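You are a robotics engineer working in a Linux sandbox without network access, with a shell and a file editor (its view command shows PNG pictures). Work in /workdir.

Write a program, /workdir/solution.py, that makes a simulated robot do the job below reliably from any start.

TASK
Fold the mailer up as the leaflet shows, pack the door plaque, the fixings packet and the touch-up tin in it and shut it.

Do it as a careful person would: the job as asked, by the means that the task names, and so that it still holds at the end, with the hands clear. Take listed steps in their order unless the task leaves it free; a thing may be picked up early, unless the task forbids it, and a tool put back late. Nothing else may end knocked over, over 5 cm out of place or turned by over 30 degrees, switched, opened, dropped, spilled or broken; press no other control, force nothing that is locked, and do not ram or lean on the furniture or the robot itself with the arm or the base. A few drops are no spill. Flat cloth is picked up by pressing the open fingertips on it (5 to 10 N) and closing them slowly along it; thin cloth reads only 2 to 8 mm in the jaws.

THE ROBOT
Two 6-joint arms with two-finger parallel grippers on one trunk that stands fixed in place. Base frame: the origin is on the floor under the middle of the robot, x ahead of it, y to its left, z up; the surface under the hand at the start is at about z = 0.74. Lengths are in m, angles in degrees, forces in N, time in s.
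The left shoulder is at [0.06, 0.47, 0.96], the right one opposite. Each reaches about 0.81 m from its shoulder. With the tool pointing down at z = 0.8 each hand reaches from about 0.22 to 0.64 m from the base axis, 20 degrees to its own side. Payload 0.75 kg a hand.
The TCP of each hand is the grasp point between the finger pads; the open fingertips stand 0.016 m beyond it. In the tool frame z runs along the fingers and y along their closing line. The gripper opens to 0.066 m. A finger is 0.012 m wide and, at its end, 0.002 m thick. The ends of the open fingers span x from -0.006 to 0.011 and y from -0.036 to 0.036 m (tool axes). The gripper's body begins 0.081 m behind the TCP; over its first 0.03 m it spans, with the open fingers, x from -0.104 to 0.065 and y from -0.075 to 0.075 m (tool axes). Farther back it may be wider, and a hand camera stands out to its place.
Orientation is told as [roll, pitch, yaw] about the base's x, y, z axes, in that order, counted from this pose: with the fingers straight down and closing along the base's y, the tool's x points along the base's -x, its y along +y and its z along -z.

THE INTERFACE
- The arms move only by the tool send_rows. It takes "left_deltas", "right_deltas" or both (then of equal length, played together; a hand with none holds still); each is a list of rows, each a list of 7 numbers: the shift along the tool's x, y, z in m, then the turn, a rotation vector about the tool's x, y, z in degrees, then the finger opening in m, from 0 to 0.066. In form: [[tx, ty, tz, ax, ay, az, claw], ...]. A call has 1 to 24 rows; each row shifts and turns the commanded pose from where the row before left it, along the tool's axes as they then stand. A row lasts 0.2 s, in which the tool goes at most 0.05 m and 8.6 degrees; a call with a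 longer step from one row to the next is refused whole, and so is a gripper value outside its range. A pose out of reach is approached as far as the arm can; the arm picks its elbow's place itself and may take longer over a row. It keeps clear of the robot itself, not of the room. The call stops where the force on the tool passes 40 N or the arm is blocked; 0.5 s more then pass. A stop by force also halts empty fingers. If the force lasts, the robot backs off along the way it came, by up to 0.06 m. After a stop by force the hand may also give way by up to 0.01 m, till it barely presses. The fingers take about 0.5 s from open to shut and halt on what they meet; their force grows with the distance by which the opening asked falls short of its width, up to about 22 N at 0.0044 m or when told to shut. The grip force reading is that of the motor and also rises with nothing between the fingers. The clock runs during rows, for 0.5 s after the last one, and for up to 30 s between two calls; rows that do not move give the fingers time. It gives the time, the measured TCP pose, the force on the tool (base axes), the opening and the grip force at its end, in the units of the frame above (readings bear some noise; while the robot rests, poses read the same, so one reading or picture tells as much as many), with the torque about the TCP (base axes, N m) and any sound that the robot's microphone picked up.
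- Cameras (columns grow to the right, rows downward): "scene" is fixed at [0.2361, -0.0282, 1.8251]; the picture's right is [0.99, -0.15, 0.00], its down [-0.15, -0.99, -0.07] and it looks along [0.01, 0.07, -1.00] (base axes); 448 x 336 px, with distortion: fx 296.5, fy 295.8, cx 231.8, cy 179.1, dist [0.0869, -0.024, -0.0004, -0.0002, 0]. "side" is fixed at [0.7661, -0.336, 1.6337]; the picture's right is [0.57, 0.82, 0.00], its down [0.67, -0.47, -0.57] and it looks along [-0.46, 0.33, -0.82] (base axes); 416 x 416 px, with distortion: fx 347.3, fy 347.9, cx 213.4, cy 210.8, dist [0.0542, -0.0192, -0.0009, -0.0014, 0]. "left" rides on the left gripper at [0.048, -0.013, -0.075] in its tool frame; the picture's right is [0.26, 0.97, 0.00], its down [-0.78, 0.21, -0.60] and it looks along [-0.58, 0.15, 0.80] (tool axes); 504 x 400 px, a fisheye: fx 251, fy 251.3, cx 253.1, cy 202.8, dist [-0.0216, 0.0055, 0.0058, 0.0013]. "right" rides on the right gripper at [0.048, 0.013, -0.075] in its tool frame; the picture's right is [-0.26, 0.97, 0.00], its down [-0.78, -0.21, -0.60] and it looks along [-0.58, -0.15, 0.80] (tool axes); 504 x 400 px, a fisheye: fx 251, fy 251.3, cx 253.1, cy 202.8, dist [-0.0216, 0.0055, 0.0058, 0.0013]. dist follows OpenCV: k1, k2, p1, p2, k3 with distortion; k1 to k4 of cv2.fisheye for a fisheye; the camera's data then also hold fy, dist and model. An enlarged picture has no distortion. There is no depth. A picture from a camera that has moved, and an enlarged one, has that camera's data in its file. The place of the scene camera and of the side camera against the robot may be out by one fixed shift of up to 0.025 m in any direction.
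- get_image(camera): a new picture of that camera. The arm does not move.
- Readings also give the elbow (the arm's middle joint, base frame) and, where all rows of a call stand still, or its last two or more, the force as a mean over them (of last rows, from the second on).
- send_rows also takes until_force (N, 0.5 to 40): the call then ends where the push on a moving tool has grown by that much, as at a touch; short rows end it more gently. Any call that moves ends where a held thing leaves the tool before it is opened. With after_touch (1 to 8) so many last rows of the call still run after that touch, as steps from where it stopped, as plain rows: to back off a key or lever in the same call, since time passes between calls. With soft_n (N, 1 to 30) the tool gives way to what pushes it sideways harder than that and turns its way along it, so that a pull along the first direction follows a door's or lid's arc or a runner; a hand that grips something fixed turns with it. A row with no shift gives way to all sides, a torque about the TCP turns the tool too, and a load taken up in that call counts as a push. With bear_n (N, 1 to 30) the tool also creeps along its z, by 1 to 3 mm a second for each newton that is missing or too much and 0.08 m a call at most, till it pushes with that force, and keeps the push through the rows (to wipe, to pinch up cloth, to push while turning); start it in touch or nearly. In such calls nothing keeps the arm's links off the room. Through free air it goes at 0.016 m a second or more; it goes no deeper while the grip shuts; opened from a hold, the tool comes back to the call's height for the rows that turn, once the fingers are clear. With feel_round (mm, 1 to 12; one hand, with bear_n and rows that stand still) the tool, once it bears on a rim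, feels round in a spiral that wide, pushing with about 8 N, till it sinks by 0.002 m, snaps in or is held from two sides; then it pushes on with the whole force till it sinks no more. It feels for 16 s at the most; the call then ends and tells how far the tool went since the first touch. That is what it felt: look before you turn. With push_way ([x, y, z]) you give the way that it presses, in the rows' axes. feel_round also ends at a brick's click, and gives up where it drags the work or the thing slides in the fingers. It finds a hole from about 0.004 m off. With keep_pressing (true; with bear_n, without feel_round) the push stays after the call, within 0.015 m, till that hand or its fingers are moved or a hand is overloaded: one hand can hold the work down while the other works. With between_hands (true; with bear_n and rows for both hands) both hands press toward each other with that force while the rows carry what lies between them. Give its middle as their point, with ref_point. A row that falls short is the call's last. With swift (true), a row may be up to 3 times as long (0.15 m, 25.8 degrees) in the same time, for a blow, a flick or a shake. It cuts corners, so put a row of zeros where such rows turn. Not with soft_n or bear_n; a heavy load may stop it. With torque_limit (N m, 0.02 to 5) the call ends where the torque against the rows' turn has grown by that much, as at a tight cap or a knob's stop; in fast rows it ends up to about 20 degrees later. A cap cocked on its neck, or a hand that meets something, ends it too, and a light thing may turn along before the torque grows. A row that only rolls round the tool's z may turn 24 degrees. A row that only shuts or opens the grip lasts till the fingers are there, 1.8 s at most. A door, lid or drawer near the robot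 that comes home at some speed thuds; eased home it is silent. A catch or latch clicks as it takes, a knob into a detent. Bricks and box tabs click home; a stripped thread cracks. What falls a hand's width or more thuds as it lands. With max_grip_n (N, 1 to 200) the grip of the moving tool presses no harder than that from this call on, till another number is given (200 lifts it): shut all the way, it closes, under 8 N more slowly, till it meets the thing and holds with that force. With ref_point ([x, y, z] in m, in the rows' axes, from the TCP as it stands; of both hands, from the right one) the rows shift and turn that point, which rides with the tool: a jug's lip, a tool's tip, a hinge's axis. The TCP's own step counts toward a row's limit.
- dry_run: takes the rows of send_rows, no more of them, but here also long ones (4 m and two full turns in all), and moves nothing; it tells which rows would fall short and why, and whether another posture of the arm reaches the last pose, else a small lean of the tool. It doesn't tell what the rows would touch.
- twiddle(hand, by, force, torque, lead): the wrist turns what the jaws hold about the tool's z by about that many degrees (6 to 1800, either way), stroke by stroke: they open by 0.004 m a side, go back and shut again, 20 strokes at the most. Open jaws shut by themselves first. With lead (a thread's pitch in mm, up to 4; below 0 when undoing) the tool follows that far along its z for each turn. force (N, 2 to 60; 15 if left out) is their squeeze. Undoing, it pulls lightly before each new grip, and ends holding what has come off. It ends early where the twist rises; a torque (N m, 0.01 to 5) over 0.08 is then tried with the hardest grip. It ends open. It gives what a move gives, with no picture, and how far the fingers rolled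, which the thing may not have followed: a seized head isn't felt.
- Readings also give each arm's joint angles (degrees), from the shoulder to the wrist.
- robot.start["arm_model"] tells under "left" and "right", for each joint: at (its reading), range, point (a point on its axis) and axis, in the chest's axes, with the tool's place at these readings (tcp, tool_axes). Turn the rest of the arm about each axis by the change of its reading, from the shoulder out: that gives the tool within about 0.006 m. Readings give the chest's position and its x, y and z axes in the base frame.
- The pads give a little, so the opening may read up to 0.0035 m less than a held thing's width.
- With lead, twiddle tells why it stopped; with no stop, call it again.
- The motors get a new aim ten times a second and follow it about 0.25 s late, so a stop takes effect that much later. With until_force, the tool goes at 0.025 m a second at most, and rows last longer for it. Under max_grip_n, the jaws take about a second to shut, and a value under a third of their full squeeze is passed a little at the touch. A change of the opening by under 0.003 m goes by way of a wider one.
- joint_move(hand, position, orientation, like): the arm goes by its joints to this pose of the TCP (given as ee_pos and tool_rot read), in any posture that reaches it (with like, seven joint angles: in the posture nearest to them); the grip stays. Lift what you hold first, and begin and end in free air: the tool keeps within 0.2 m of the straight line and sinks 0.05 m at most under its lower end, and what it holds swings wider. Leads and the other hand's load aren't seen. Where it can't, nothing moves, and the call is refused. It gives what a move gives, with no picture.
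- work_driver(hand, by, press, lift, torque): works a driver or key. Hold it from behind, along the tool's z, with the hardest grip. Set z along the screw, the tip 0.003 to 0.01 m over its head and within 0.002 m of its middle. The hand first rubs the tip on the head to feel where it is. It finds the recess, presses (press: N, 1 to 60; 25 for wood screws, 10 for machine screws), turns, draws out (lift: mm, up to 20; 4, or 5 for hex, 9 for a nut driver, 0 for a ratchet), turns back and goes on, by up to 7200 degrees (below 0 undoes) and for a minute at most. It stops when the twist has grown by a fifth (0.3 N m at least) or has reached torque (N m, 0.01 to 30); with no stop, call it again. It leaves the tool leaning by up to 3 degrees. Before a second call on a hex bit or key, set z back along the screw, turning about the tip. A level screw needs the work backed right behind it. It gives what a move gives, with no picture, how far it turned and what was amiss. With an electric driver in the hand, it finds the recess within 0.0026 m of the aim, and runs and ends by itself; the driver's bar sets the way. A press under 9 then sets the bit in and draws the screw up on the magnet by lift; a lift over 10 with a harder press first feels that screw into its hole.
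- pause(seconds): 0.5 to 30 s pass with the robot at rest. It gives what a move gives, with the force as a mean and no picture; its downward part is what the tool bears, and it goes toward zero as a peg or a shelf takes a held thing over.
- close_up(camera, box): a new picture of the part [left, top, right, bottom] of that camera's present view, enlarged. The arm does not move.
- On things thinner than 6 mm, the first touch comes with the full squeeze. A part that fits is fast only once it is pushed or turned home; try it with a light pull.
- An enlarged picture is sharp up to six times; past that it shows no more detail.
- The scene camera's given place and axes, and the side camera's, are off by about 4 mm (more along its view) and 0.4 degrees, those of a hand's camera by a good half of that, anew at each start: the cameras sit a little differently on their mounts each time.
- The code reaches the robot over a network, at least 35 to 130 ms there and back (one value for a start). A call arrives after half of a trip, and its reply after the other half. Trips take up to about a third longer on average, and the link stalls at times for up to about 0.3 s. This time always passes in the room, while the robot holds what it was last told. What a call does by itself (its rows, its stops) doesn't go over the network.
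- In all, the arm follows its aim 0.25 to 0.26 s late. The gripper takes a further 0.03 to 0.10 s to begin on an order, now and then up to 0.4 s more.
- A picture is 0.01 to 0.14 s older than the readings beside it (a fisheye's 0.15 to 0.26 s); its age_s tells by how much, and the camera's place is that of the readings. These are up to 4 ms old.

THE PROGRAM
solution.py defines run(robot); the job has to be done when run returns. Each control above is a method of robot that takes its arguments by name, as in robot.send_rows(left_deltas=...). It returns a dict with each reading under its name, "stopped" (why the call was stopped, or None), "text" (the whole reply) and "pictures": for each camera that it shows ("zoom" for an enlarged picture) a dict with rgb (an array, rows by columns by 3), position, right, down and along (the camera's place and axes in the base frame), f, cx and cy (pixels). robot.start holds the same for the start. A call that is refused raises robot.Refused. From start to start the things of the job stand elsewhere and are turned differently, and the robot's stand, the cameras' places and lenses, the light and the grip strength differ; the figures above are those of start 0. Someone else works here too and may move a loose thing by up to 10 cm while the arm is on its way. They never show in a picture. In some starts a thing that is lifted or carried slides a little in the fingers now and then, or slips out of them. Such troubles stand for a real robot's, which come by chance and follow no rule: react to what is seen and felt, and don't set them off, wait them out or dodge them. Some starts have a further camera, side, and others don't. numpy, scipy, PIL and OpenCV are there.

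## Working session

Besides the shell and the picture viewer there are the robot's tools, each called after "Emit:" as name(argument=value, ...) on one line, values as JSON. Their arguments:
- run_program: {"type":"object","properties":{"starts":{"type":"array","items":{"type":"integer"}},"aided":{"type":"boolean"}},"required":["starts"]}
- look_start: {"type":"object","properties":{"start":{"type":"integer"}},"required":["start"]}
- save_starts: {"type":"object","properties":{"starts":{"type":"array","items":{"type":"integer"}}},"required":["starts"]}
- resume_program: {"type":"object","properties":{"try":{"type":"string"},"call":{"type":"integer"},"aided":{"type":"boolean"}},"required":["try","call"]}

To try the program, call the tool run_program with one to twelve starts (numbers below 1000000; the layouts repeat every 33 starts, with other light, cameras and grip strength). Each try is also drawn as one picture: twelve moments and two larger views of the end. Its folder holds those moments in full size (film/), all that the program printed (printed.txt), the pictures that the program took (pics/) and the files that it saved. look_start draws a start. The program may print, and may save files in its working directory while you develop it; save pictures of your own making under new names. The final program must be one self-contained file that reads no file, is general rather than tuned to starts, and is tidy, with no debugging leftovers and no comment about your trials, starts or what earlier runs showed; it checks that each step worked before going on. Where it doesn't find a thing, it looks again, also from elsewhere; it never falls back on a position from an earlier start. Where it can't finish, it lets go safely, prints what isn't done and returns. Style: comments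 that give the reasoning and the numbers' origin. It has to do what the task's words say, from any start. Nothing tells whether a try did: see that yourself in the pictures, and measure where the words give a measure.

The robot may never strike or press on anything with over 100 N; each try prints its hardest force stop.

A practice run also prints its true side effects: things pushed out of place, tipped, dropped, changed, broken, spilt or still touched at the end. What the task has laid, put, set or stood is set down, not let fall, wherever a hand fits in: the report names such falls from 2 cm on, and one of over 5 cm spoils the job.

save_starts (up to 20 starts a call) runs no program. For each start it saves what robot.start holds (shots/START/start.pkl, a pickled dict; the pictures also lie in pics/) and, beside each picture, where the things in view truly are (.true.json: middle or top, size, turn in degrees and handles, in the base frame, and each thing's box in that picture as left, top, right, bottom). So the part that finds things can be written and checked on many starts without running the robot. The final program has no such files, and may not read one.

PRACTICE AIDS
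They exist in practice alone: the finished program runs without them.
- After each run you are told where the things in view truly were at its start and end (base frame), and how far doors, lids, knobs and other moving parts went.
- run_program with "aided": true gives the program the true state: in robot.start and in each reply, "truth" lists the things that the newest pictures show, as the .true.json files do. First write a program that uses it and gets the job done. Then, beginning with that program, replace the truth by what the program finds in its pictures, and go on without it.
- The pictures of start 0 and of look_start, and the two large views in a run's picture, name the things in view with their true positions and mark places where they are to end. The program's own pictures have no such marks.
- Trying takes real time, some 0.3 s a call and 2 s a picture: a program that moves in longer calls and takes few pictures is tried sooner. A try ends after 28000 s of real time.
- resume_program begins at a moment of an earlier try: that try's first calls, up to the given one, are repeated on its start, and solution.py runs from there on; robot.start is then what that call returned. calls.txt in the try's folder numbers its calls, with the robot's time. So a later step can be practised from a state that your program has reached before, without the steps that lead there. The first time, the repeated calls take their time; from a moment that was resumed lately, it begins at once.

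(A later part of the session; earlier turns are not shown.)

View /workdir/view/a.png

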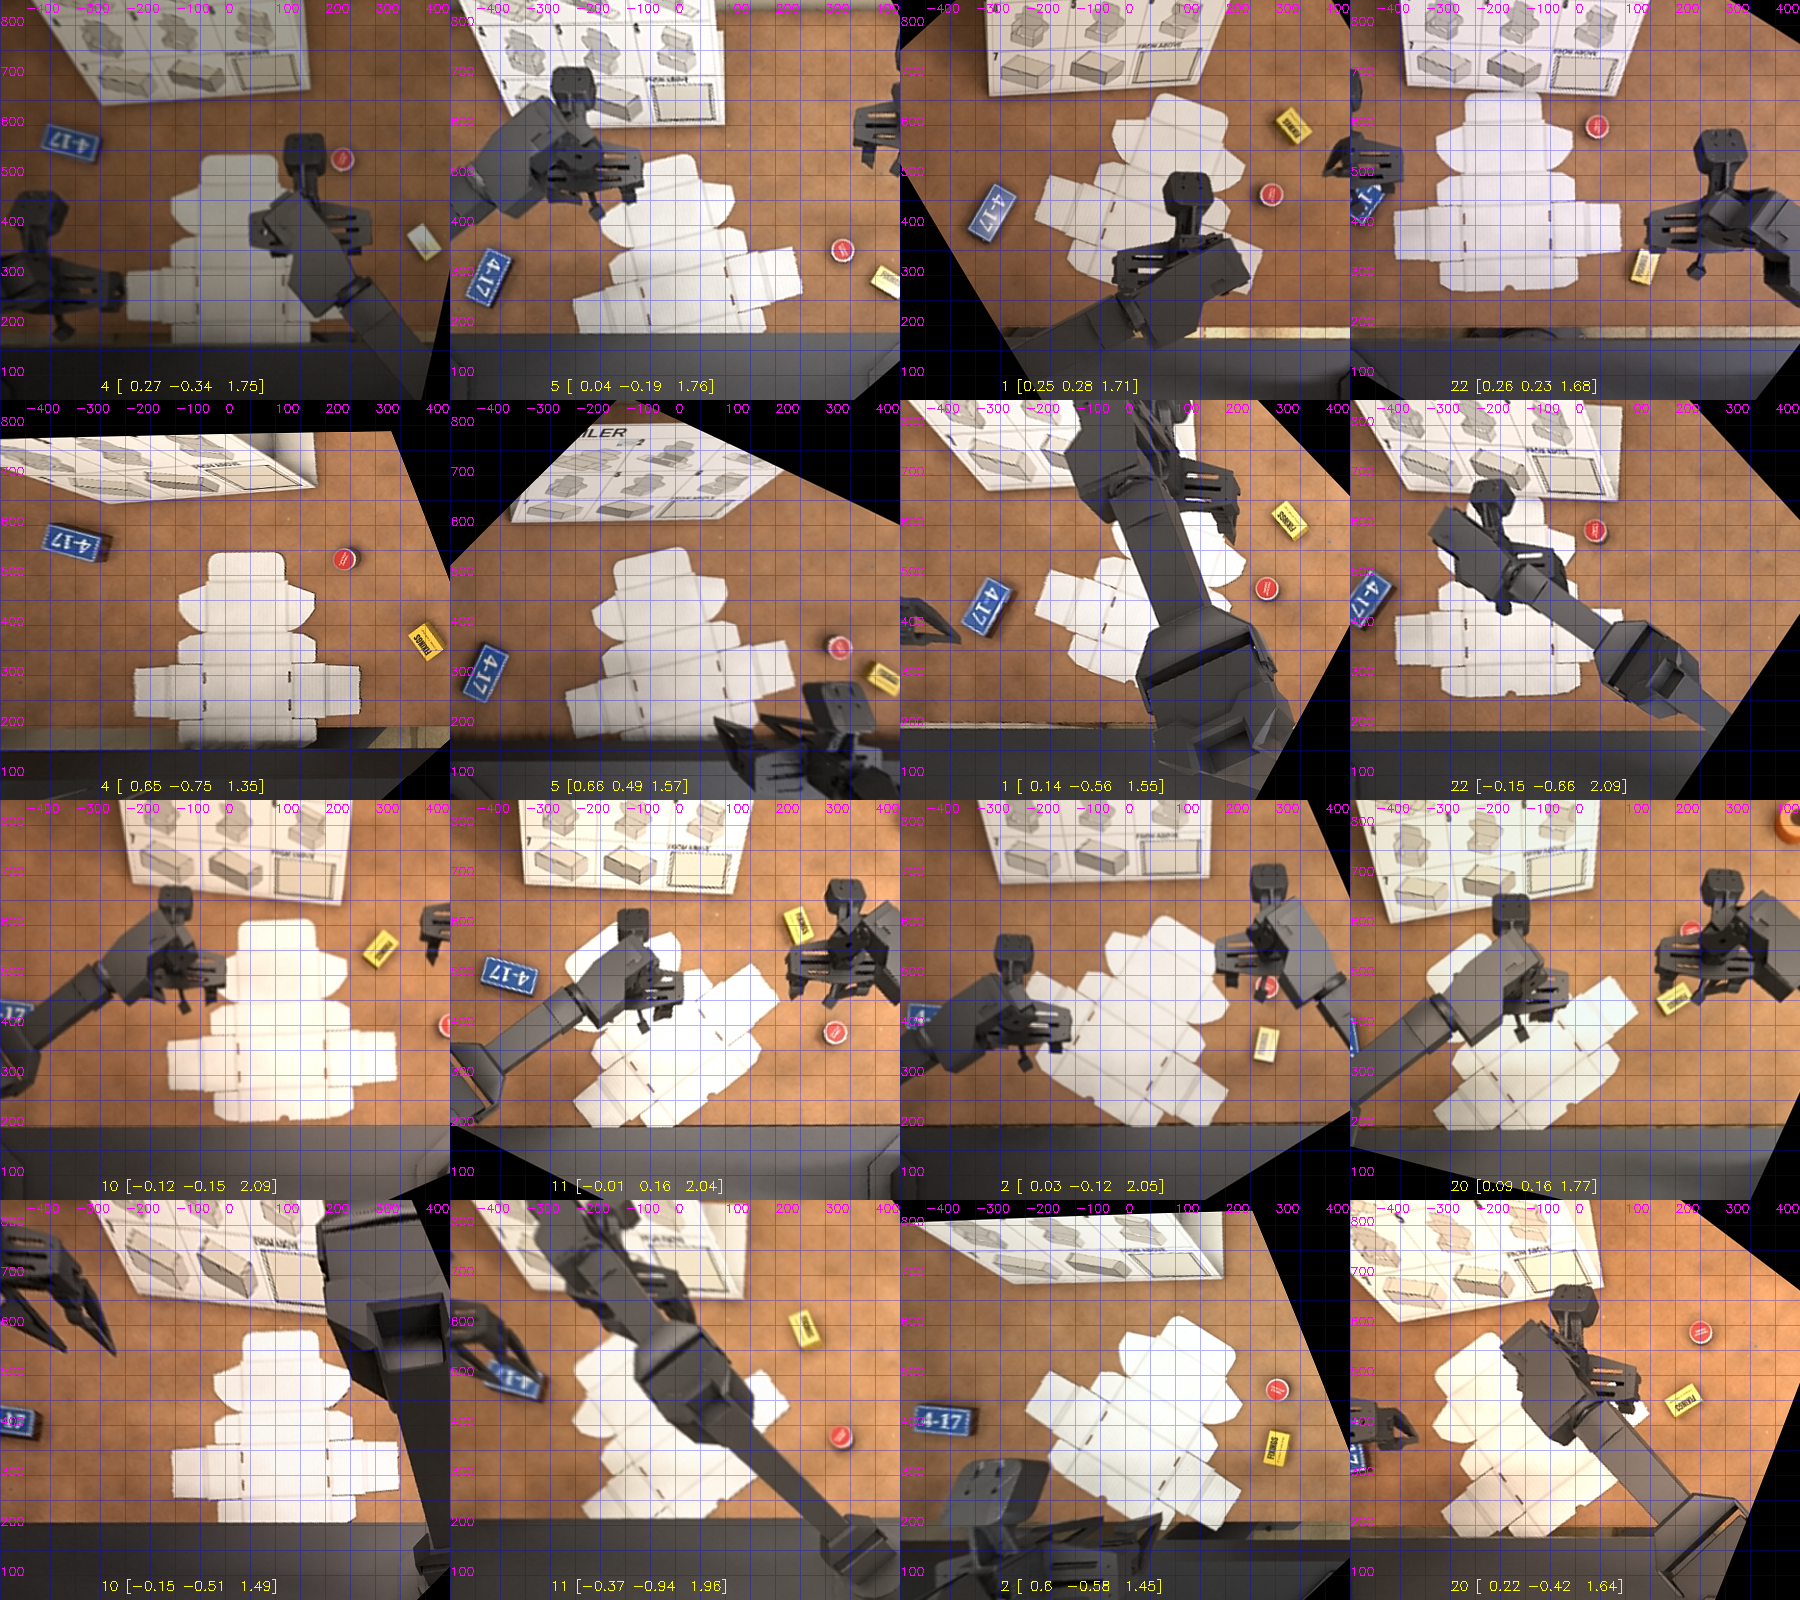

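```bash
cd /workdir; ls; cat core.py
```

```text
__pycache__
cache
core.py
dev.py
lib0.py
pics
runs
shots
solution.py
start0
tools
view
vis.py
vis2.py
import numpy as np
import cv2
from scipy.optimize import least_squares
from scipy.spatial.transform import Rotation

HANDS = ("left", "right")
TABLE = 0.74
R_DOWN = np.diag([-1.0, 1.0, -1.0])
TIP = np.array([0.003, 0.0, 0.0163])
MAX_OPEN = 0.066
JOINTS = [0, 1, 3, 4, 5, 6]
LAG = np.radians([[-0.15, -1.85, -0.3, -0.1, -0.3, -0.3], [0.15, 0.25, 0.65, 0.3, 0.1, 0.1]])


def rot(v):
    return cv2.Rodrigues(np.asarray(v, float))[0]


def rotvec(R):
    return Rotation.from_matrix(R).as_rotvec()


def unit(v):
    v = np.asarray(v, float)
    return v / np.linalg.norm(v)


def frame(z, y):
    z = unit(z)
    y = unit(np.asarray(y, float) - z * np.dot(y, z))
    return np.stack([np.cross(y, z), y, z], 1)


def project(c, P):
    P = np.atleast_2d(P) - c["position"]
    x, y, z = P @ c["right"], P @ c["down"], P @ c["along"]
    if c.get("model") == "fisheye":
        r = np.hypot(x, y) + 1e-12
        th = np.minimum(np.arctan2(r, z), 1.5)
        k = c["dist"]
        d = th * (1 + k[0] * th**2 + k[1] * th**4 + k[2] * th**6 + k[3] * th**8)
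        u, v = d * x / r, d * y / r
    else:
        z = np.maximum(z, 1e-3)
        u, v = x / z, y / z
        if c.get("model") == "radial":
            k1, k2, p1, p2, k3 = c["dist"]
            r2 = np.minimum(u * u + v * v, 1.5)
            s = 1 + k1 * r2 + k2 * r2**2 + k3 * r2**3
            u, v = (u * s + 2 * p1 * u * v + p2 * (r2 + 2 * u * u),
                    v * s + p1 * (r2 + 2 * v * v) + 2 * p2 * u * v)
    return np.stack([c["f"] * u + c["cx"], c.get("fy", c["f"]) * v + c["cy"]], 1)


def carried(c, R, t):
    """The camera after the rigid motion x -> R x + t."""
    d = dict(c, position=R @ c["position"] + t)
    for k in ("right", "down", "along"):
        d[k] = R @ c[k]
    return d


def nudged(c, x, about):
    R = rot(x[:3])
    return carried(c, R, about - R @ about + x[3:])


class Arm:
    """th: 6 joint offsets, 3 base shift, 2 base tilt, 6 camera mount"""
    PRIOR = np.r_[[0.03, 0.02, 0.02, 0.07, 0.07, 0.05], [0.01] * 3, [0.002] * 2, [0.003] * 3, [0.0025] * 3]

    def __init__(self, name, start):
        m = start["arm_model"][name]
        self.name = name
        chest, axes = np.array(start["chest position"]), np.array(start["chest axes"]).T
        self.at = np.radians(m["at"])[JOINTS]
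        self.limits = np.radians(m["range"])[JOINTS]
        self.axes = [axes @ unit(m["axis"][j]) for j in JOINTS]
        self.points = [chest + axes @ m["point"][j] for j in JOINTS]
        self.tcp = chest + axes @ m["tcp"]
        self.tool = Rotation.from_matrix(axes @ np.array(m["tool_axes"]).T).as_matrix()
        self.th = np.zeros(17)
        self.read(start)
        self.aim = self.pose_read
        self.goal_q = self.q.copy()
        self.side = np.zeros(6)
        self.lag = LAG.copy()
        self.grip = min(self.opening, MAX_OPEN)

    def fk(self, q):
        R, t, A, O = np.eye(3), np.zeros(3), [], []
        for a, o, d in zip(self.axes, self.points, q - self.at):
            a, o = R @ a, R @ o + t
            Q = rot(a * d)
            R, t = Q @ R, Q @ (t - o) + o
            A.append(a)
            O.append(o)
        p = R @ self.tcp + t
        return p, R @ self.tool, np.vstack([np.transpose(A), np.cross(A, p - np.array(O)).T])

    def true(self, q, th=None):
        th = self.th if th is None else th
        p, R, J = self.fk(q + th[:6])
        Q = rot([th[9], th[10], 0])
        return self.points[1] + Q @ (p - self.points[1]) + th[6:9], Q @ R, J

    def ik(self, p, R, q, model=None):
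        for _ in range(40):
            p1, R1, J = (model or self.true)(q)
            e = np.r_[rotvec(R @ R1.T), p - p1]
            if np.abs(e).max() < 1e-5:
                return q
            dq = np.linalg.solve(J.T @ J + 1e-6 * np.eye(6), J.T @ e)
            q = q + dq * min(1, 0.3 / np.abs(dq).max())
        return None

    def read(self, r):
        n = self.name
        R = Rotation.from_euler("xyz", r[n + "_tool_rot"], degrees=True).as_matrix() @ R_DOWN
        self.pose_read = (np.array(r[n + "_ee_pos"]), R)
        q = np.radians(r[n + "_joint angles"])[JOINTS]
        fine = self.ik(*self.pose_read, q, self.fk)
        self.q = fine if fine is not None and np.abs(fine - q).max() < 0.01 else q
        self.opening = r[n + "_opening"]
        self.force = np.array(r[n + "_wrist_force"])

    @property
    def pose(self):
        return self.true(self.q)[:2]

    @property
    def goal(self):
        return self.true(self.goal_q)[:2]

    def in_tool(self, c):
        p, R = self.pose_read
        return carried(c, R.T, -R.T @ p)

    def camera(self, c_tool, q=None, th=None):
        th = self.th if th is None else th
        p, R, _ = self.true(self.q if q is None else q, th)
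        return carried(nudged(c_tool, th[11:], c_tool["position"]), R, p)

    def row(self, q, grip):
        self.side = np.clip(self.side + (q - self.goal_q) / np.radians(0.15), -1, 1)
        self.goal_q, self.grip = q, grip
        lag = self.lag[0] + (self.lag[1] - self.lag[0]) * (self.side + 1) / 2
        lag[1] *= np.hypot(*(self.aim[0] - self.points[1])[:2]) / 0.5
        p, R, _ = self.fk(q + lag)
        p0, R0 = self.aim
        self.aim = (p, R)
        return [*map(float, R0.T @ (p - p0)), *map(float, np.degrees(rotvec(R0.T @ R))), float(grip)]

    def learn(self, joints, gain):
        for j in np.flatnonzero(joints & (np.abs(self.side) > 0.99)):
            k = int(self.side[j] > 0)
            self.lag[k, j] += gain * np.clip(self.goal_q[j] - self.q[j], -0.015, 0.015)
        self.lag = np.clip(self.lag, LAG - 0.025, LAG + 0.025)
        self.lag[1] = np.maximum(self.lag[1], self.lag[0] + 0.4 * (LAG[1] - LAG[0]))

    def resync(self):
        self.aim = self.pose_read
        self.goal_q = self.q.copy()
        self.side[:] = 0


class Trouble(Exception):
    pass


class Body:
    def __init__(self, robot):
        self.robot = robot
        self.reply = robot.start
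        self.arm = {h: Arm(h, robot.start) for h in HANDS}
        self.sounds = []

    def take(self, r):
        self.reply = r
        for a in self.arm.values():
            a.read(r)
        return r

    def jump(self, hand, p, R):
        a = self.arm[hand]
        q = a.ik(np.asarray(p, float), R, a.goal_q)
        p, R, _ = a.fk(q)
        rpy = Rotation.from_matrix(R @ R_DOWN).as_euler("xyz", degrees=True)
        like = np.insert(np.degrees(q), 2, 0)
        self.take(self.robot.joint_move(hand=hand, position=p.tolist(), orientation=rpy.tolist(), like=like.tolist()))
        a.aim, a.goal_q = (p, R), q
        a.side[:] = 0

    def move(self, step=0.025, turn=6.5, **ways):
        """ways: hand -> list of (p, R, opening); the hands pass their n-th waypoints together."""
        opts = {k: ways.pop(k) for k in list(ways) if k not in HANDS}
        ways = {h: w for h, w in ways.items() if w}
        state = {h: (*self.arm[h].goal, self.arm[h].grip, self.arm[h].goal_q) for h in ways}
        plan = {h: [] for h in ways}
        for i in range(max(map(len, ways.values()))):
            legs, n = {}, 1
            for h, w in ways.items():
                p, R, g, _ = state[h]
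                p2, R2, g2 = w[i] if i < len(w) and w[i] is not None else (p, R, g)
                legs[h] = (p2 - p, rotvec(R.T @ R2), g if g2 is None else g2)
                n = max(n, np.linalg.norm(legs[h][0]) / step, np.degrees(np.linalg.norm(legs[h][1])) / turn)
            n = int(np.ceil(n - 1e-3))
            for h, (dp, dr, g) in legs.items():
                p, R, _, q = state[h]
                a = self.arm[h]
                for k in range(1, n + 1):
                    q = a.ik(p + dp * k / n, R @ rot(dr * k / n), q)
                    if q is None or np.any(q < a.limits[:, 0]) or np.any(q > a.limits[:, 1]):
                        raise Trouble(f"the {h} hand cannot reach {np.round(p + dp * k / n, 3)} {q if q is None else np.degrees(q).round()}")
                    plan[h].append((q, g))
                state[h] = (p + dp, R @ rot(dr), g, q)
        total = len(next(iter(plan.values())))
        for k in range(0, total, 24):
            if not self.send({h: plan[h][k:k + 24] for h in plan}, **opts):
                return False
        return True

    def send(self, plan, free=False, **opts):
        before = {h: self.arm[h].q for h in plan}
        rows = {h + "_deltas": [self.arm[h].row(q, g) for q, g in plan[h]] for h in plan}
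        r = self.take(self.robot.send_rows(**rows, **opts))
        extra = [l for l in r["text"].split("\n") if not l.startswith(("time", "left", "right", "chest"))]
        if extra:
            print("   >>", r["time"], extra)
        if r["stopped"]:
            for a in self.arm.values():
                a.resync()
        elif free:
            for h in plan:
                a = self.arm[h]
                last = plan[h][-1][0] - (plan[h][-2][0] if len(plan[h]) > 1 else before[h])
                a.learn((np.abs(a.q - before[h]) > np.radians(0.3)) & (np.abs(last) > np.radians(0.1)), 0.4)
        return not r["stopped"]

    def error(self, hand):
        a = self.arm[hand]
        return a.pose[0] - a.goal[0]

    def settle(self, *hands, tol=0.0008, tries=4):
        for _ in range(tries):
            todo = [h for h in hands if np.linalg.norm(self.error(h)) > tol]
            if not todo:
                return True
            for h in todo:
                a = self.arm[h]
                e = a.goal_q - a.q
                off = np.abs(e) > np.radians([0.05, 0.05, 0.08, 0.15, 0.12, 0.3])
                a.learn(off & (e * a.side > 0), 0.9)
                a.side = np.where(off, np.sign(e), a.side)
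            self.send({h: [(self.arm[h].goal_q, self.arm[h].grip)] * 2 for h in todo})
        return False
```

```bash
cd /workdir; cat vis.py; cat vis2.py; cat dev.py; cat solution.py
```

```text
import numpy as np, cv2
from scipy.spatial.transform import Rotation as Rot
from lib0 import project
def rot(v): return cv2.Rodrigues(np.asarray(v,float))[0]
T=1.5
def _panels():
    P={}
    def sym(h): return h+[(-x,y) for x,y in h[::-1]]
    notch=[(11*np.cos(a),-118.7+11*np.sin(a)) for a in np.radians([90,67,45,22,0])]
    # name: parent, pivot, axis, outline
    P['floor']=(None,None,None,sym([(93.3,-54),(93.3,54)]))
    P['front']=('floor',(0,-54),(-1,0),sym(notch[1:]+[(89.9,-118.7),(89.9,-54)]))
    P['back']=('floor',(0,54),(1,0),sym([(89.9,54),(89.9,118.9)]))
    P['lid']=('back',(0,118.9),(1,0),sym([(82,118.9),(82,223.6)]))
    P['tuck']=('lid',(0,223.6),(1,0),sym([(77,223.6)]+[(55+22*np.cos(a),260+22*np.sin(a)) for a in np.radians([0,22,45,67,90])]))
    ear=[(89.9,57.2),(135.5,57.2),(139,61),(139,100.4),(114.5,114.7),(89.9,116)]
    for s,n in((1,'R'),(-1,'L')):
        def add(name,parent,x,poly): P[name+n]=(parent,(s*x,0),(0,-s),[(s*a,b) for a,b in poly])
        add('outer','floor',93.3,[(93.3,-54),(98,-55),(158.3,-55),(158.3,55),(98,55),(93.3,54)])
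        add('top','outer'+n,158.3,[(158.3,-50.5),(165.2,-50.5),(165.2,50.5),(158.3,50.5)])
        h=[(165.2,-50),(226.8,-48),(226.8,-39),(230.2,-36.5),(230.2,-20),(226.8,-17.5)]
        add('inner','top'+n,165.2,h+[(a,-b) for a,b in h[::-1]])
        add('earB','back',89.9,ear); add('earF','front',89.9,[(a,-b) for a,b in ear])
        add('wing','lid',82,[(82,122),(90,122.3),(96.5,124.8),(109.3,132.6),(118.6,141),(128.3,152.5),(137.3,165.4),(137.3,196.5),(82,217)])
    out={}
    for k,(pa,pv,ax,poly) in P.items():
        poly=np.array(poly,float)
        if cv2.contourArea(poly.astype(np.float32),True)<0: poly=poly[::-1]
        out[k]=dict(parent=pa,poly=poly,pivot=None if pv is None else np.array([*pv,0.]),axis=None if ax is None else np.array([*ax,0.]))
    return out
PANELS=_panels()
def _samples(step=5):
    for k,p in PANELS.items():
        pts=[];tan=[];free=[]
        for a,b in zip(p['poly'],np.roll(p['poly'],-1,0)):
            L=np.linalg.norm(b-a); t=(b-a)/L; n=np.array([t[1],-t[0]]); m=max(1,int(L/step))
            if L<4: continue
            for i in range(m):
                q=a+t*L*(i+.5)/m
                pts.append([*q,0]); tan.append([*t,0])
                free.append(not any(cv2.pointPolygonTest(o['poly'].astype(np.float32),tuple(map(float,q+.6*n)),False)>0 for j,o in PANELS.items() if j!=k))
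        if k=='floor':
            for sx in(1,-1):
                for sy in(1,-1):
                    for d in(-7.5,-2.5,2.5,7.5):
                        for e in(1,-1): pts.append([sx*86.4+e*2.5,sy*28.2+d,0]); tan.append([0,-e,0]); free.append(True)
                    for e in(1,-1): pts.append([sx*86.4,sy*28.2+e*11.4,0]); tan.append([e,0,0]); free.append(True)
        p['pts'],p['tan'],p['free']=np.array(pts),np.array(tan),np.array(free)
_samples()
def fold(ang):
    """4x4 placement of each panel in the box frame (mm) for hinge angles in degrees"""
    F={}
    for k,p in PANELS.items():
        M=np.eye(4)
        if p['parent']:
            R=rot(p['axis']*np.radians(ang.get(k,0))); M[:3,:3]=R; M[:3,3]=p['pivot']-R@p['pivot']; M=F[p['parent']]@M
        F[k]=M
    return F
FLAT=np.vstack([p['pts'][p['free']] for p in PANELS.values()])+[0,0,T]
FLATN=np.cross(np.vstack([p['tan'][p['free']] for p in PANELS.values()]),[0,0,1])
def sample(img,uv):
    uv=np.asarray(uv,np.float32); sh=uv.shape[:-1]; uv=uv.reshape(-1,2); n=len(uv)
    pad=(-n)%1000; uv=np.vstack([uv,np.zeros((pad,2),np.float32)]).reshape(-1,1000,2)
    return cv2.remap(img,uv,None,cv2.INTER_LINEAR,borderMode=cv2.BORDER_CONSTANT,borderValue=float('nan')).reshape(-1)[:n].reshape(sh)
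def classes(rgb):
    """+1 card, -1 coloured background, 0 dark"""
    f=cv2.GaussianBlur(rgb.astype(np.float32),(0,0),1)+4; lo=f.min(2); 
    top=np.percentile(lo,97); white=np.median(f[lo>.85*top],0)
    g=f/white; sat=1-g.min(2)/g.max(2)
    S=np.zeros(lo.shape,np.float32); S[(sat>.25)&(g.max(2)>.2)]=-1; S[(sat<.18)&(g.min(2)>.55)]=1
    return S,g
def moved(c,w,t,about):
    R=rot(w); d=dict(c)
    for k in('right','down','along'): d[k]=R@c[k]
    d['position']=about+R@(c['position']-about)+t
    return d
def fit_cam(c,o,Rb,about,coarse=True):
    """true camera pose from the flat blank; turn about `about` and shift"""
    S,g=classes(c['rgb']); W=lambda P:o+P@Rb.T/1000
    x=np.zeros(6)
    if coarse:
        Sb=cv2.GaussianBlur(S,(0,0),2); Pi,Po=W(FLAT[::3]-6*FLATN[::3]),W(FLAT[::3]+6*FLATN[::3]); PP=np.vstack([Pi,Po]); sg=np.r_[np.ones(len(Pi)),-np.ones(len(Po))]
        G=np.radians(np.arange(-8,8.1,2)); best=-1e9
        for w in np.stack(np.meshgrid(G,G,G),-1).reshape(-1,3):
            s=np.nansum(sample(Sb,project(moved(c,w,0,about),PP))*sg)
            if s>best: best,x[:3]=s,w
    I=np.ascontiguousarray(cv2.GaussianBlur(g.min(2),(0,0),.7)).astype(np.float32)
    P=W(FLAT); N=FLATN@Rb.T; sig=np.array([.1,.1,.1,.02,.02,.02])
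    for r in(16,12,8,6,4,3,3):
        cc=moved(c,x[:3],x[3:],about); uv=project(cc,P); t=project(cc,P+np.cross([0,0,1],N)*.001)-uv
        n=np.stack([t[:,1],-t[:,0]],1); n/=np.linalg.norm(n,axis=1,keepdims=True); n*=np.sign(np.sum(n*(project(cc,P+N*.001)-uv),1))[:,None]
        d=np.arange(-r-2,r+2.1,.5); pr=sample(I,uv[:,None]+d[None,:,None]*n[:,None])
        gr=(pr[:,:-4]-pr[:,4:])*(pr[:,:-4]>.55); gr=np.nan_to_num(gr); dd=d[2:-2]
        j=np.argmax(gr*np.exp(-.5*(dd/r)**2)*(np.abs(dd)<=r),1); j=np.clip(j,1,len(dd)-2); i=np.arange(len(j))
        a,b_,e=gr[i,j-1],gr[i,j],gr[i,j+1]; off=dd[j]+.5*np.clip(.5*(a-e)/np.minimum(a-2*b_+e,-1e-6),-1,1)
        ok=(b_>.15)&np.isfinite(pr).all(1)&((P-cc['position'])@cc['along']>0)
        if ok.sum()<12: return None
        tg=uv+off[:,None]*n
        for it in range(4):
            f=lambda x:np.sum((project(moved(c,x[:3],x[3:],about),P[ok])-tg[ok])*n[ok],1)
            r0=f(x); J=np.stack([(f(x+1e-5*e)-r0)/1e-5 for e in np.eye(6)],1); w=1/(1+(r0/max(.6,r/6))**2)**2
            H=J.T@(J*w[:,None])+np.diag(1/sig**2); x=x-np.linalg.solve(H,J.T@(w*r0)+x/sig**2)
    return dict(x=x,n=int((np.abs(r0)<1).sum()),rms=float(np.sqrt(np.sum(w*r0**2)/w.sum())),cov=np.linalg.inv(H),cam=moved(c,x[:3],x[3:],about),res=r0,ok=ok)
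def draw(c,o,Rb,ang={},sc=1,col=(255,0,0)):
    im=cv2.resize(c['rgb'],None,fx=sc,fy=sc,interpolation=cv2.INTER_CUBIC); F=fold(ang)
    for k,p in PANELS.items():
        P=(p['pts']+[0,0,T])@F[k][:3,:3].T+F[k][:3,3]
        for u in (project(c,o+P@Rb.T/1000)+.5)*sc-.5:
            if np.all(np.abs(u)<5000): cv2.circle(im,tuple(np.round(u).astype(int).tolist()),1,col,-1)
    return im
from core import *
from vis import PANELS, fold, FLAT, FLATN, sample, classes, T, draw

def finger_edges(gap):
    P, along = [], []
    for s in (1, -1):
        a, b = np.array([7.74, 0, 16.3]), np.array([-1.69, 0, 16.3])
        for p, q, ts in ((a, b, np.linspace(.2, .8, 6)), (b, np.array([-17.95, 4.27, -30]), np.linspace(.06, .8, 10)),
                         (np.array([14.47, 14.4, -15]), a + [0, 2.14, 0], np.linspace(.2, .92, 10))):
            P += [((p + (q - p) * t) / 1000 + [0, gap / 2, 0]) * [1, s, 1] for t in ts]
            along += [unit(q - p) * [s, 1, s]] * len(ts)
    return np.array(P), np.array(along)

def gauss_newton(f, x, prior, scale, rounds=3):
    for _ in range(rounds):
        r = f(x)
        J = np.stack([(f(x + 1e-5 * e) - r) / 1e-5 for e in np.eye(len(x))], 1)
        w = 1 / (1 + (r / scale) ** 2) ** 2
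        H = J.T @ (J * w[:, None])
        x = x - np.linalg.solve(H + np.diag(prior ** -2.), J.T @ (w * r) + x / prior ** 2)
    return x, r, H

def fit_mount(c, gap):
    I = cv2.GaussianBlur(np.minimum(c["rgb"][..., 0], 150).astype(np.float32), (0, 0), .6)
    P, along = finger_edges(gap)
    x = np.zeros(6)
    for r in (20, 12, 8, 5, 3, 2, 2):
        cc = nudged(c, x, c["position"])
        uv = project(cc, P)
        t = project(cc, P + along * 1e-4) - uv
        n = t[:, ::-1] * [-1, 1] / np.linalg.norm(t, axis=1, keepdims=True)
        d = np.arange(-r - 1.5, r + 1.6, .25)
        prof = sample(I, uv[:, None] + d[:, None] * n[:, None])
        rise = prof[:, 12:] - prof[:, :-12]
        target, ok = uv + d[6:-6][rise.argmax(1)][:, None] * n, rise.max(1) > 15
        x, res, H = gauss_newton(lambda x: np.sum((project(nudged(c, x, c["position"]), P) - target) * n, 1)[ok],
                                 x, 3 * Arm.PRIOR[11:], max(.5, r / 5))
    return x, H, np.sum(np.abs(res) < .7) / len(P)

def cam_axes(c):
    return np.stack([c["right"], c["down"], c["along"]], 1)

def sqrt_info(H, floor):
    C = np.linalg.inv(H + np.eye(len(H))) + np.diag(floor ** 2)
    return np.linalg.cholesky(np.linalg.inv(C)).T

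def fit_arm(arm, views, mount, box_o, box_R):
    """views: (q, camera in tool axes, fitted camera in the world, point it was fitted about, information)"""
    def residuals(th):
        out = [th / Arm.PRIOR, mount[1] @ (th[11:] - mount[0])]
        for q, c_tool, seen, about, W in views:
            c = arm.camera(c_tool, q, th)
            Q = cam_axes(seen) @ cam_axes(c).T
            r = W @ np.r_[rotvec(Q), seen["position"] - about - Q @ (c["position"] - about)]
            out.append(r / (1 + r @ r / 25) ** .4)
        return np.concatenate(out)
    s = least_squares(residuals, arm.th, x_scale=Arm.PRIOR)
    return s.x, np.linalg.norm(s.fun[23:].reshape(-1, 6), axis=1)
import sys,time,pickle,os
from core import *
from vis2 import *
from vis import fit_cam
from lib0 import truth, zoom
np.set_printoptions(precision=2,suppress=True,linewidth=200)
SHORT={'front wall':'front','back wall':'back','lid':'lid','tuck flap':'tuck'}
for s,n in(('left','L'),('right','R')):
    for a,b in(('outer wall','outer'),('wall top','top'),('inner wall','inner'),('back ear','earB'),('front ear','earF'),('lid wing','wing')): SHORT[f'{s} {a}']=b+n
def tang(r): return {SHORT[n[7:]]:t['now'] for n,t in truth(r).items() if 'now' in t}
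class Box:
    def __init__(s,x,y,yaw): s.set(x,y,yaw)
    def set(s,x,y,yaw): s.o=np.array([x,y,TABLE]); s.yaw=yaw; s.R=rot([0,0,yaw])
    def p(s,*v): return s.o+s.R@np.array(v,float)/1000
    def inv(s,p): return s.R.T@(p-s.o)*1000
    def pose(s,tip,z,y,g=0,finger=0):
        R=s.R@frame(z,y); return (s.p(*tip)-R@(TIP+[0,finger*g/2,0]),R,g)
    def tip(s,a,finger=0):
        p,R=a.pose; return s.inv(p+R@(TIP+[0,finger*a.opening/2,0])).round(1)
def tbox(r):
    m=truth(r)['mailer']; return Box(*m['centre'][:2],np.radians(m['yaw']))
def tilt(deg,az):
    """tool axis leaning so that the hand lies toward azimuth az (box frame)"""
    a,z=np.radians(deg),np.radians(az); return np.array([-np.sin(a)*np.cos(z),-np.sin(a)*np.sin(z),-np.cos(a)])
def calibrate(B,box):
    views={h:[] for h in HANDS}; pics={h:[] for h in HANDS}
    for (x,y,z,lean,az,yaw) in((150,40,170,0,0,0),(150,110,120,15,0,-35),(190,60,90,35,0,-85),(130,-10,130,25,-40,-60),(120,150,110,20,60,10),(130,60,80,15,0,30)):
        W={}
        for h,s in(('left',-1),('right',1)):
            zz=tilt(lean,az)*[s,1,1]; yy=np.array([-np.cos(np.radians(yaw)),s*np.sin(np.radians(yaw)),0])
            W[h]=[box.pose((s*x,y,z),zz,yy,MAX_OPEN),None]
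        B.move(free=True,**W)
        for h in HANDS:
            a=B.arm[h]; ct=a.in_tool(B.robot.get_image(camera=h)['pictures'][h]); pics[h].append(ct)
            c=a.camera(ct); p=a.pose[0]; f=fit_cam(c,box.p(0,0,T),box.R,p)
            if f and f['n']>80: views[h].append((a.q.copy(),ct,f['cam'],p,sqrt_info(np.linalg.inv(f['cov'])/.5**2,np.r_[[.002]*3,[.0005]*3])))
    for h in HANDS:
        a=B.arm[h]; c=dict(pics[h][0],rgb=np.max([p['rgb'] for p in pics[h]],0)); x,H,q=fit_mount(c,a.opening)
        a.th,r=fit_arm(a,views[h],(x,sqrt_info(H/.4**2,np.r_[[.0005]*3,[.0003]*3])),box.o,box.R)
        print(h,'mount q',q,'res',r,'th',np.degrees(a.th[:6]),a.th[6:9]*1e3,np.degrees(a.th[9:14]),a.th[14:]*1e3)
    return views
def begin(robot):
    B=Body(robot); box=tbox(robot.start)
    B.move(free=True,step=.04,**{h:[(np.array([.33,s*.25,1.0]),R_DOWN,None)] for h,s in(('left',1),('right',-1))})
    key='/workdir/cache/th_%d.pkl'%int(1e4*abs(robot.start['left_ee_pos'][0])+1e7*abs(robot.start['right_ee_pos'][1]))
    if os.path.exists(key):
        for h,th in pickle.load(open(key,'rb')).items(): B.arm[h].th=th
    else:
        calibrate(B,box); pickle.dump({h:B.arm[h].th for h in HANDS},open(key.split('/')[-1],'wb'))
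    return B,box
def rep(B,box,tag='',f=(0,0)):
    r=B.reply; m=truth(r).get('mailer'); L,R=B.arm['left'],B.arm['right']
    mm='' if not m else f"M{box.inv(np.array(m['centre'])).round(0)} {m['yaw']} t{m['tilt']}"
    print(tag,r['time'],'L',box.tip(L,f[0]),(box.R.T@L.force).round(0),'R',box.tip(R,f[1]),(box.R.T@R.force).round(0),mm,' '.join(f'{k}={v:.0f}' for k,v in sorted(tang(r).items()) if abs(v)>.9))
import sys; sys.path.insert(0,'/workdir')
from dev import *
def run(robot):
    B,box=begin(robot); sd=robot.start['pictures']['side']
    dn=[0,0,-1]; yl=[-1,0,0]; g=.045; z=tilt(30,180); f=(1,0)
    # left hand lifts the left inner wall, right hand holds the floor
    L=lambda x,h:[box.pose((-x,0,h),z,yl,g,1)]; R=lambda h:[box.pose((40,0,h),dn,yl)]
    B.move(left=L(240,100),right=R(100),free=True); robot.get_image(camera='scene'); robot.get_image(camera='side')
    B.move(left=L(236,30),right=R(30),free=True); rep(B,box,'',f)
    B.move(left=L(234,10),right=R(10),step=.01,free=True); rep(B,box,'',f); B.settle('left','right'); rep(B,box,'settled',f)
    B.move(left=L(232,0),right=R(-5),step=.005); rep(B,box,'down',f)
    for x,h in((229,0),(226,0),(223,0),(222,2),(222,4),(222,6),(221,10),(220,15),(217,25),(210,40),(195,60),(175,75)):
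        B.move(left=L(x,h),step=.003); rep(B,box,(x,h),f)
        if h in(10,75): robot.get_image(camera='left'); zoom(robot,'side',sd,box.p(-190,0,30),45)
    B.move(left=L(260,80)); rep(B,box,'off',f)
    robot.get_image(camera='scene')
```

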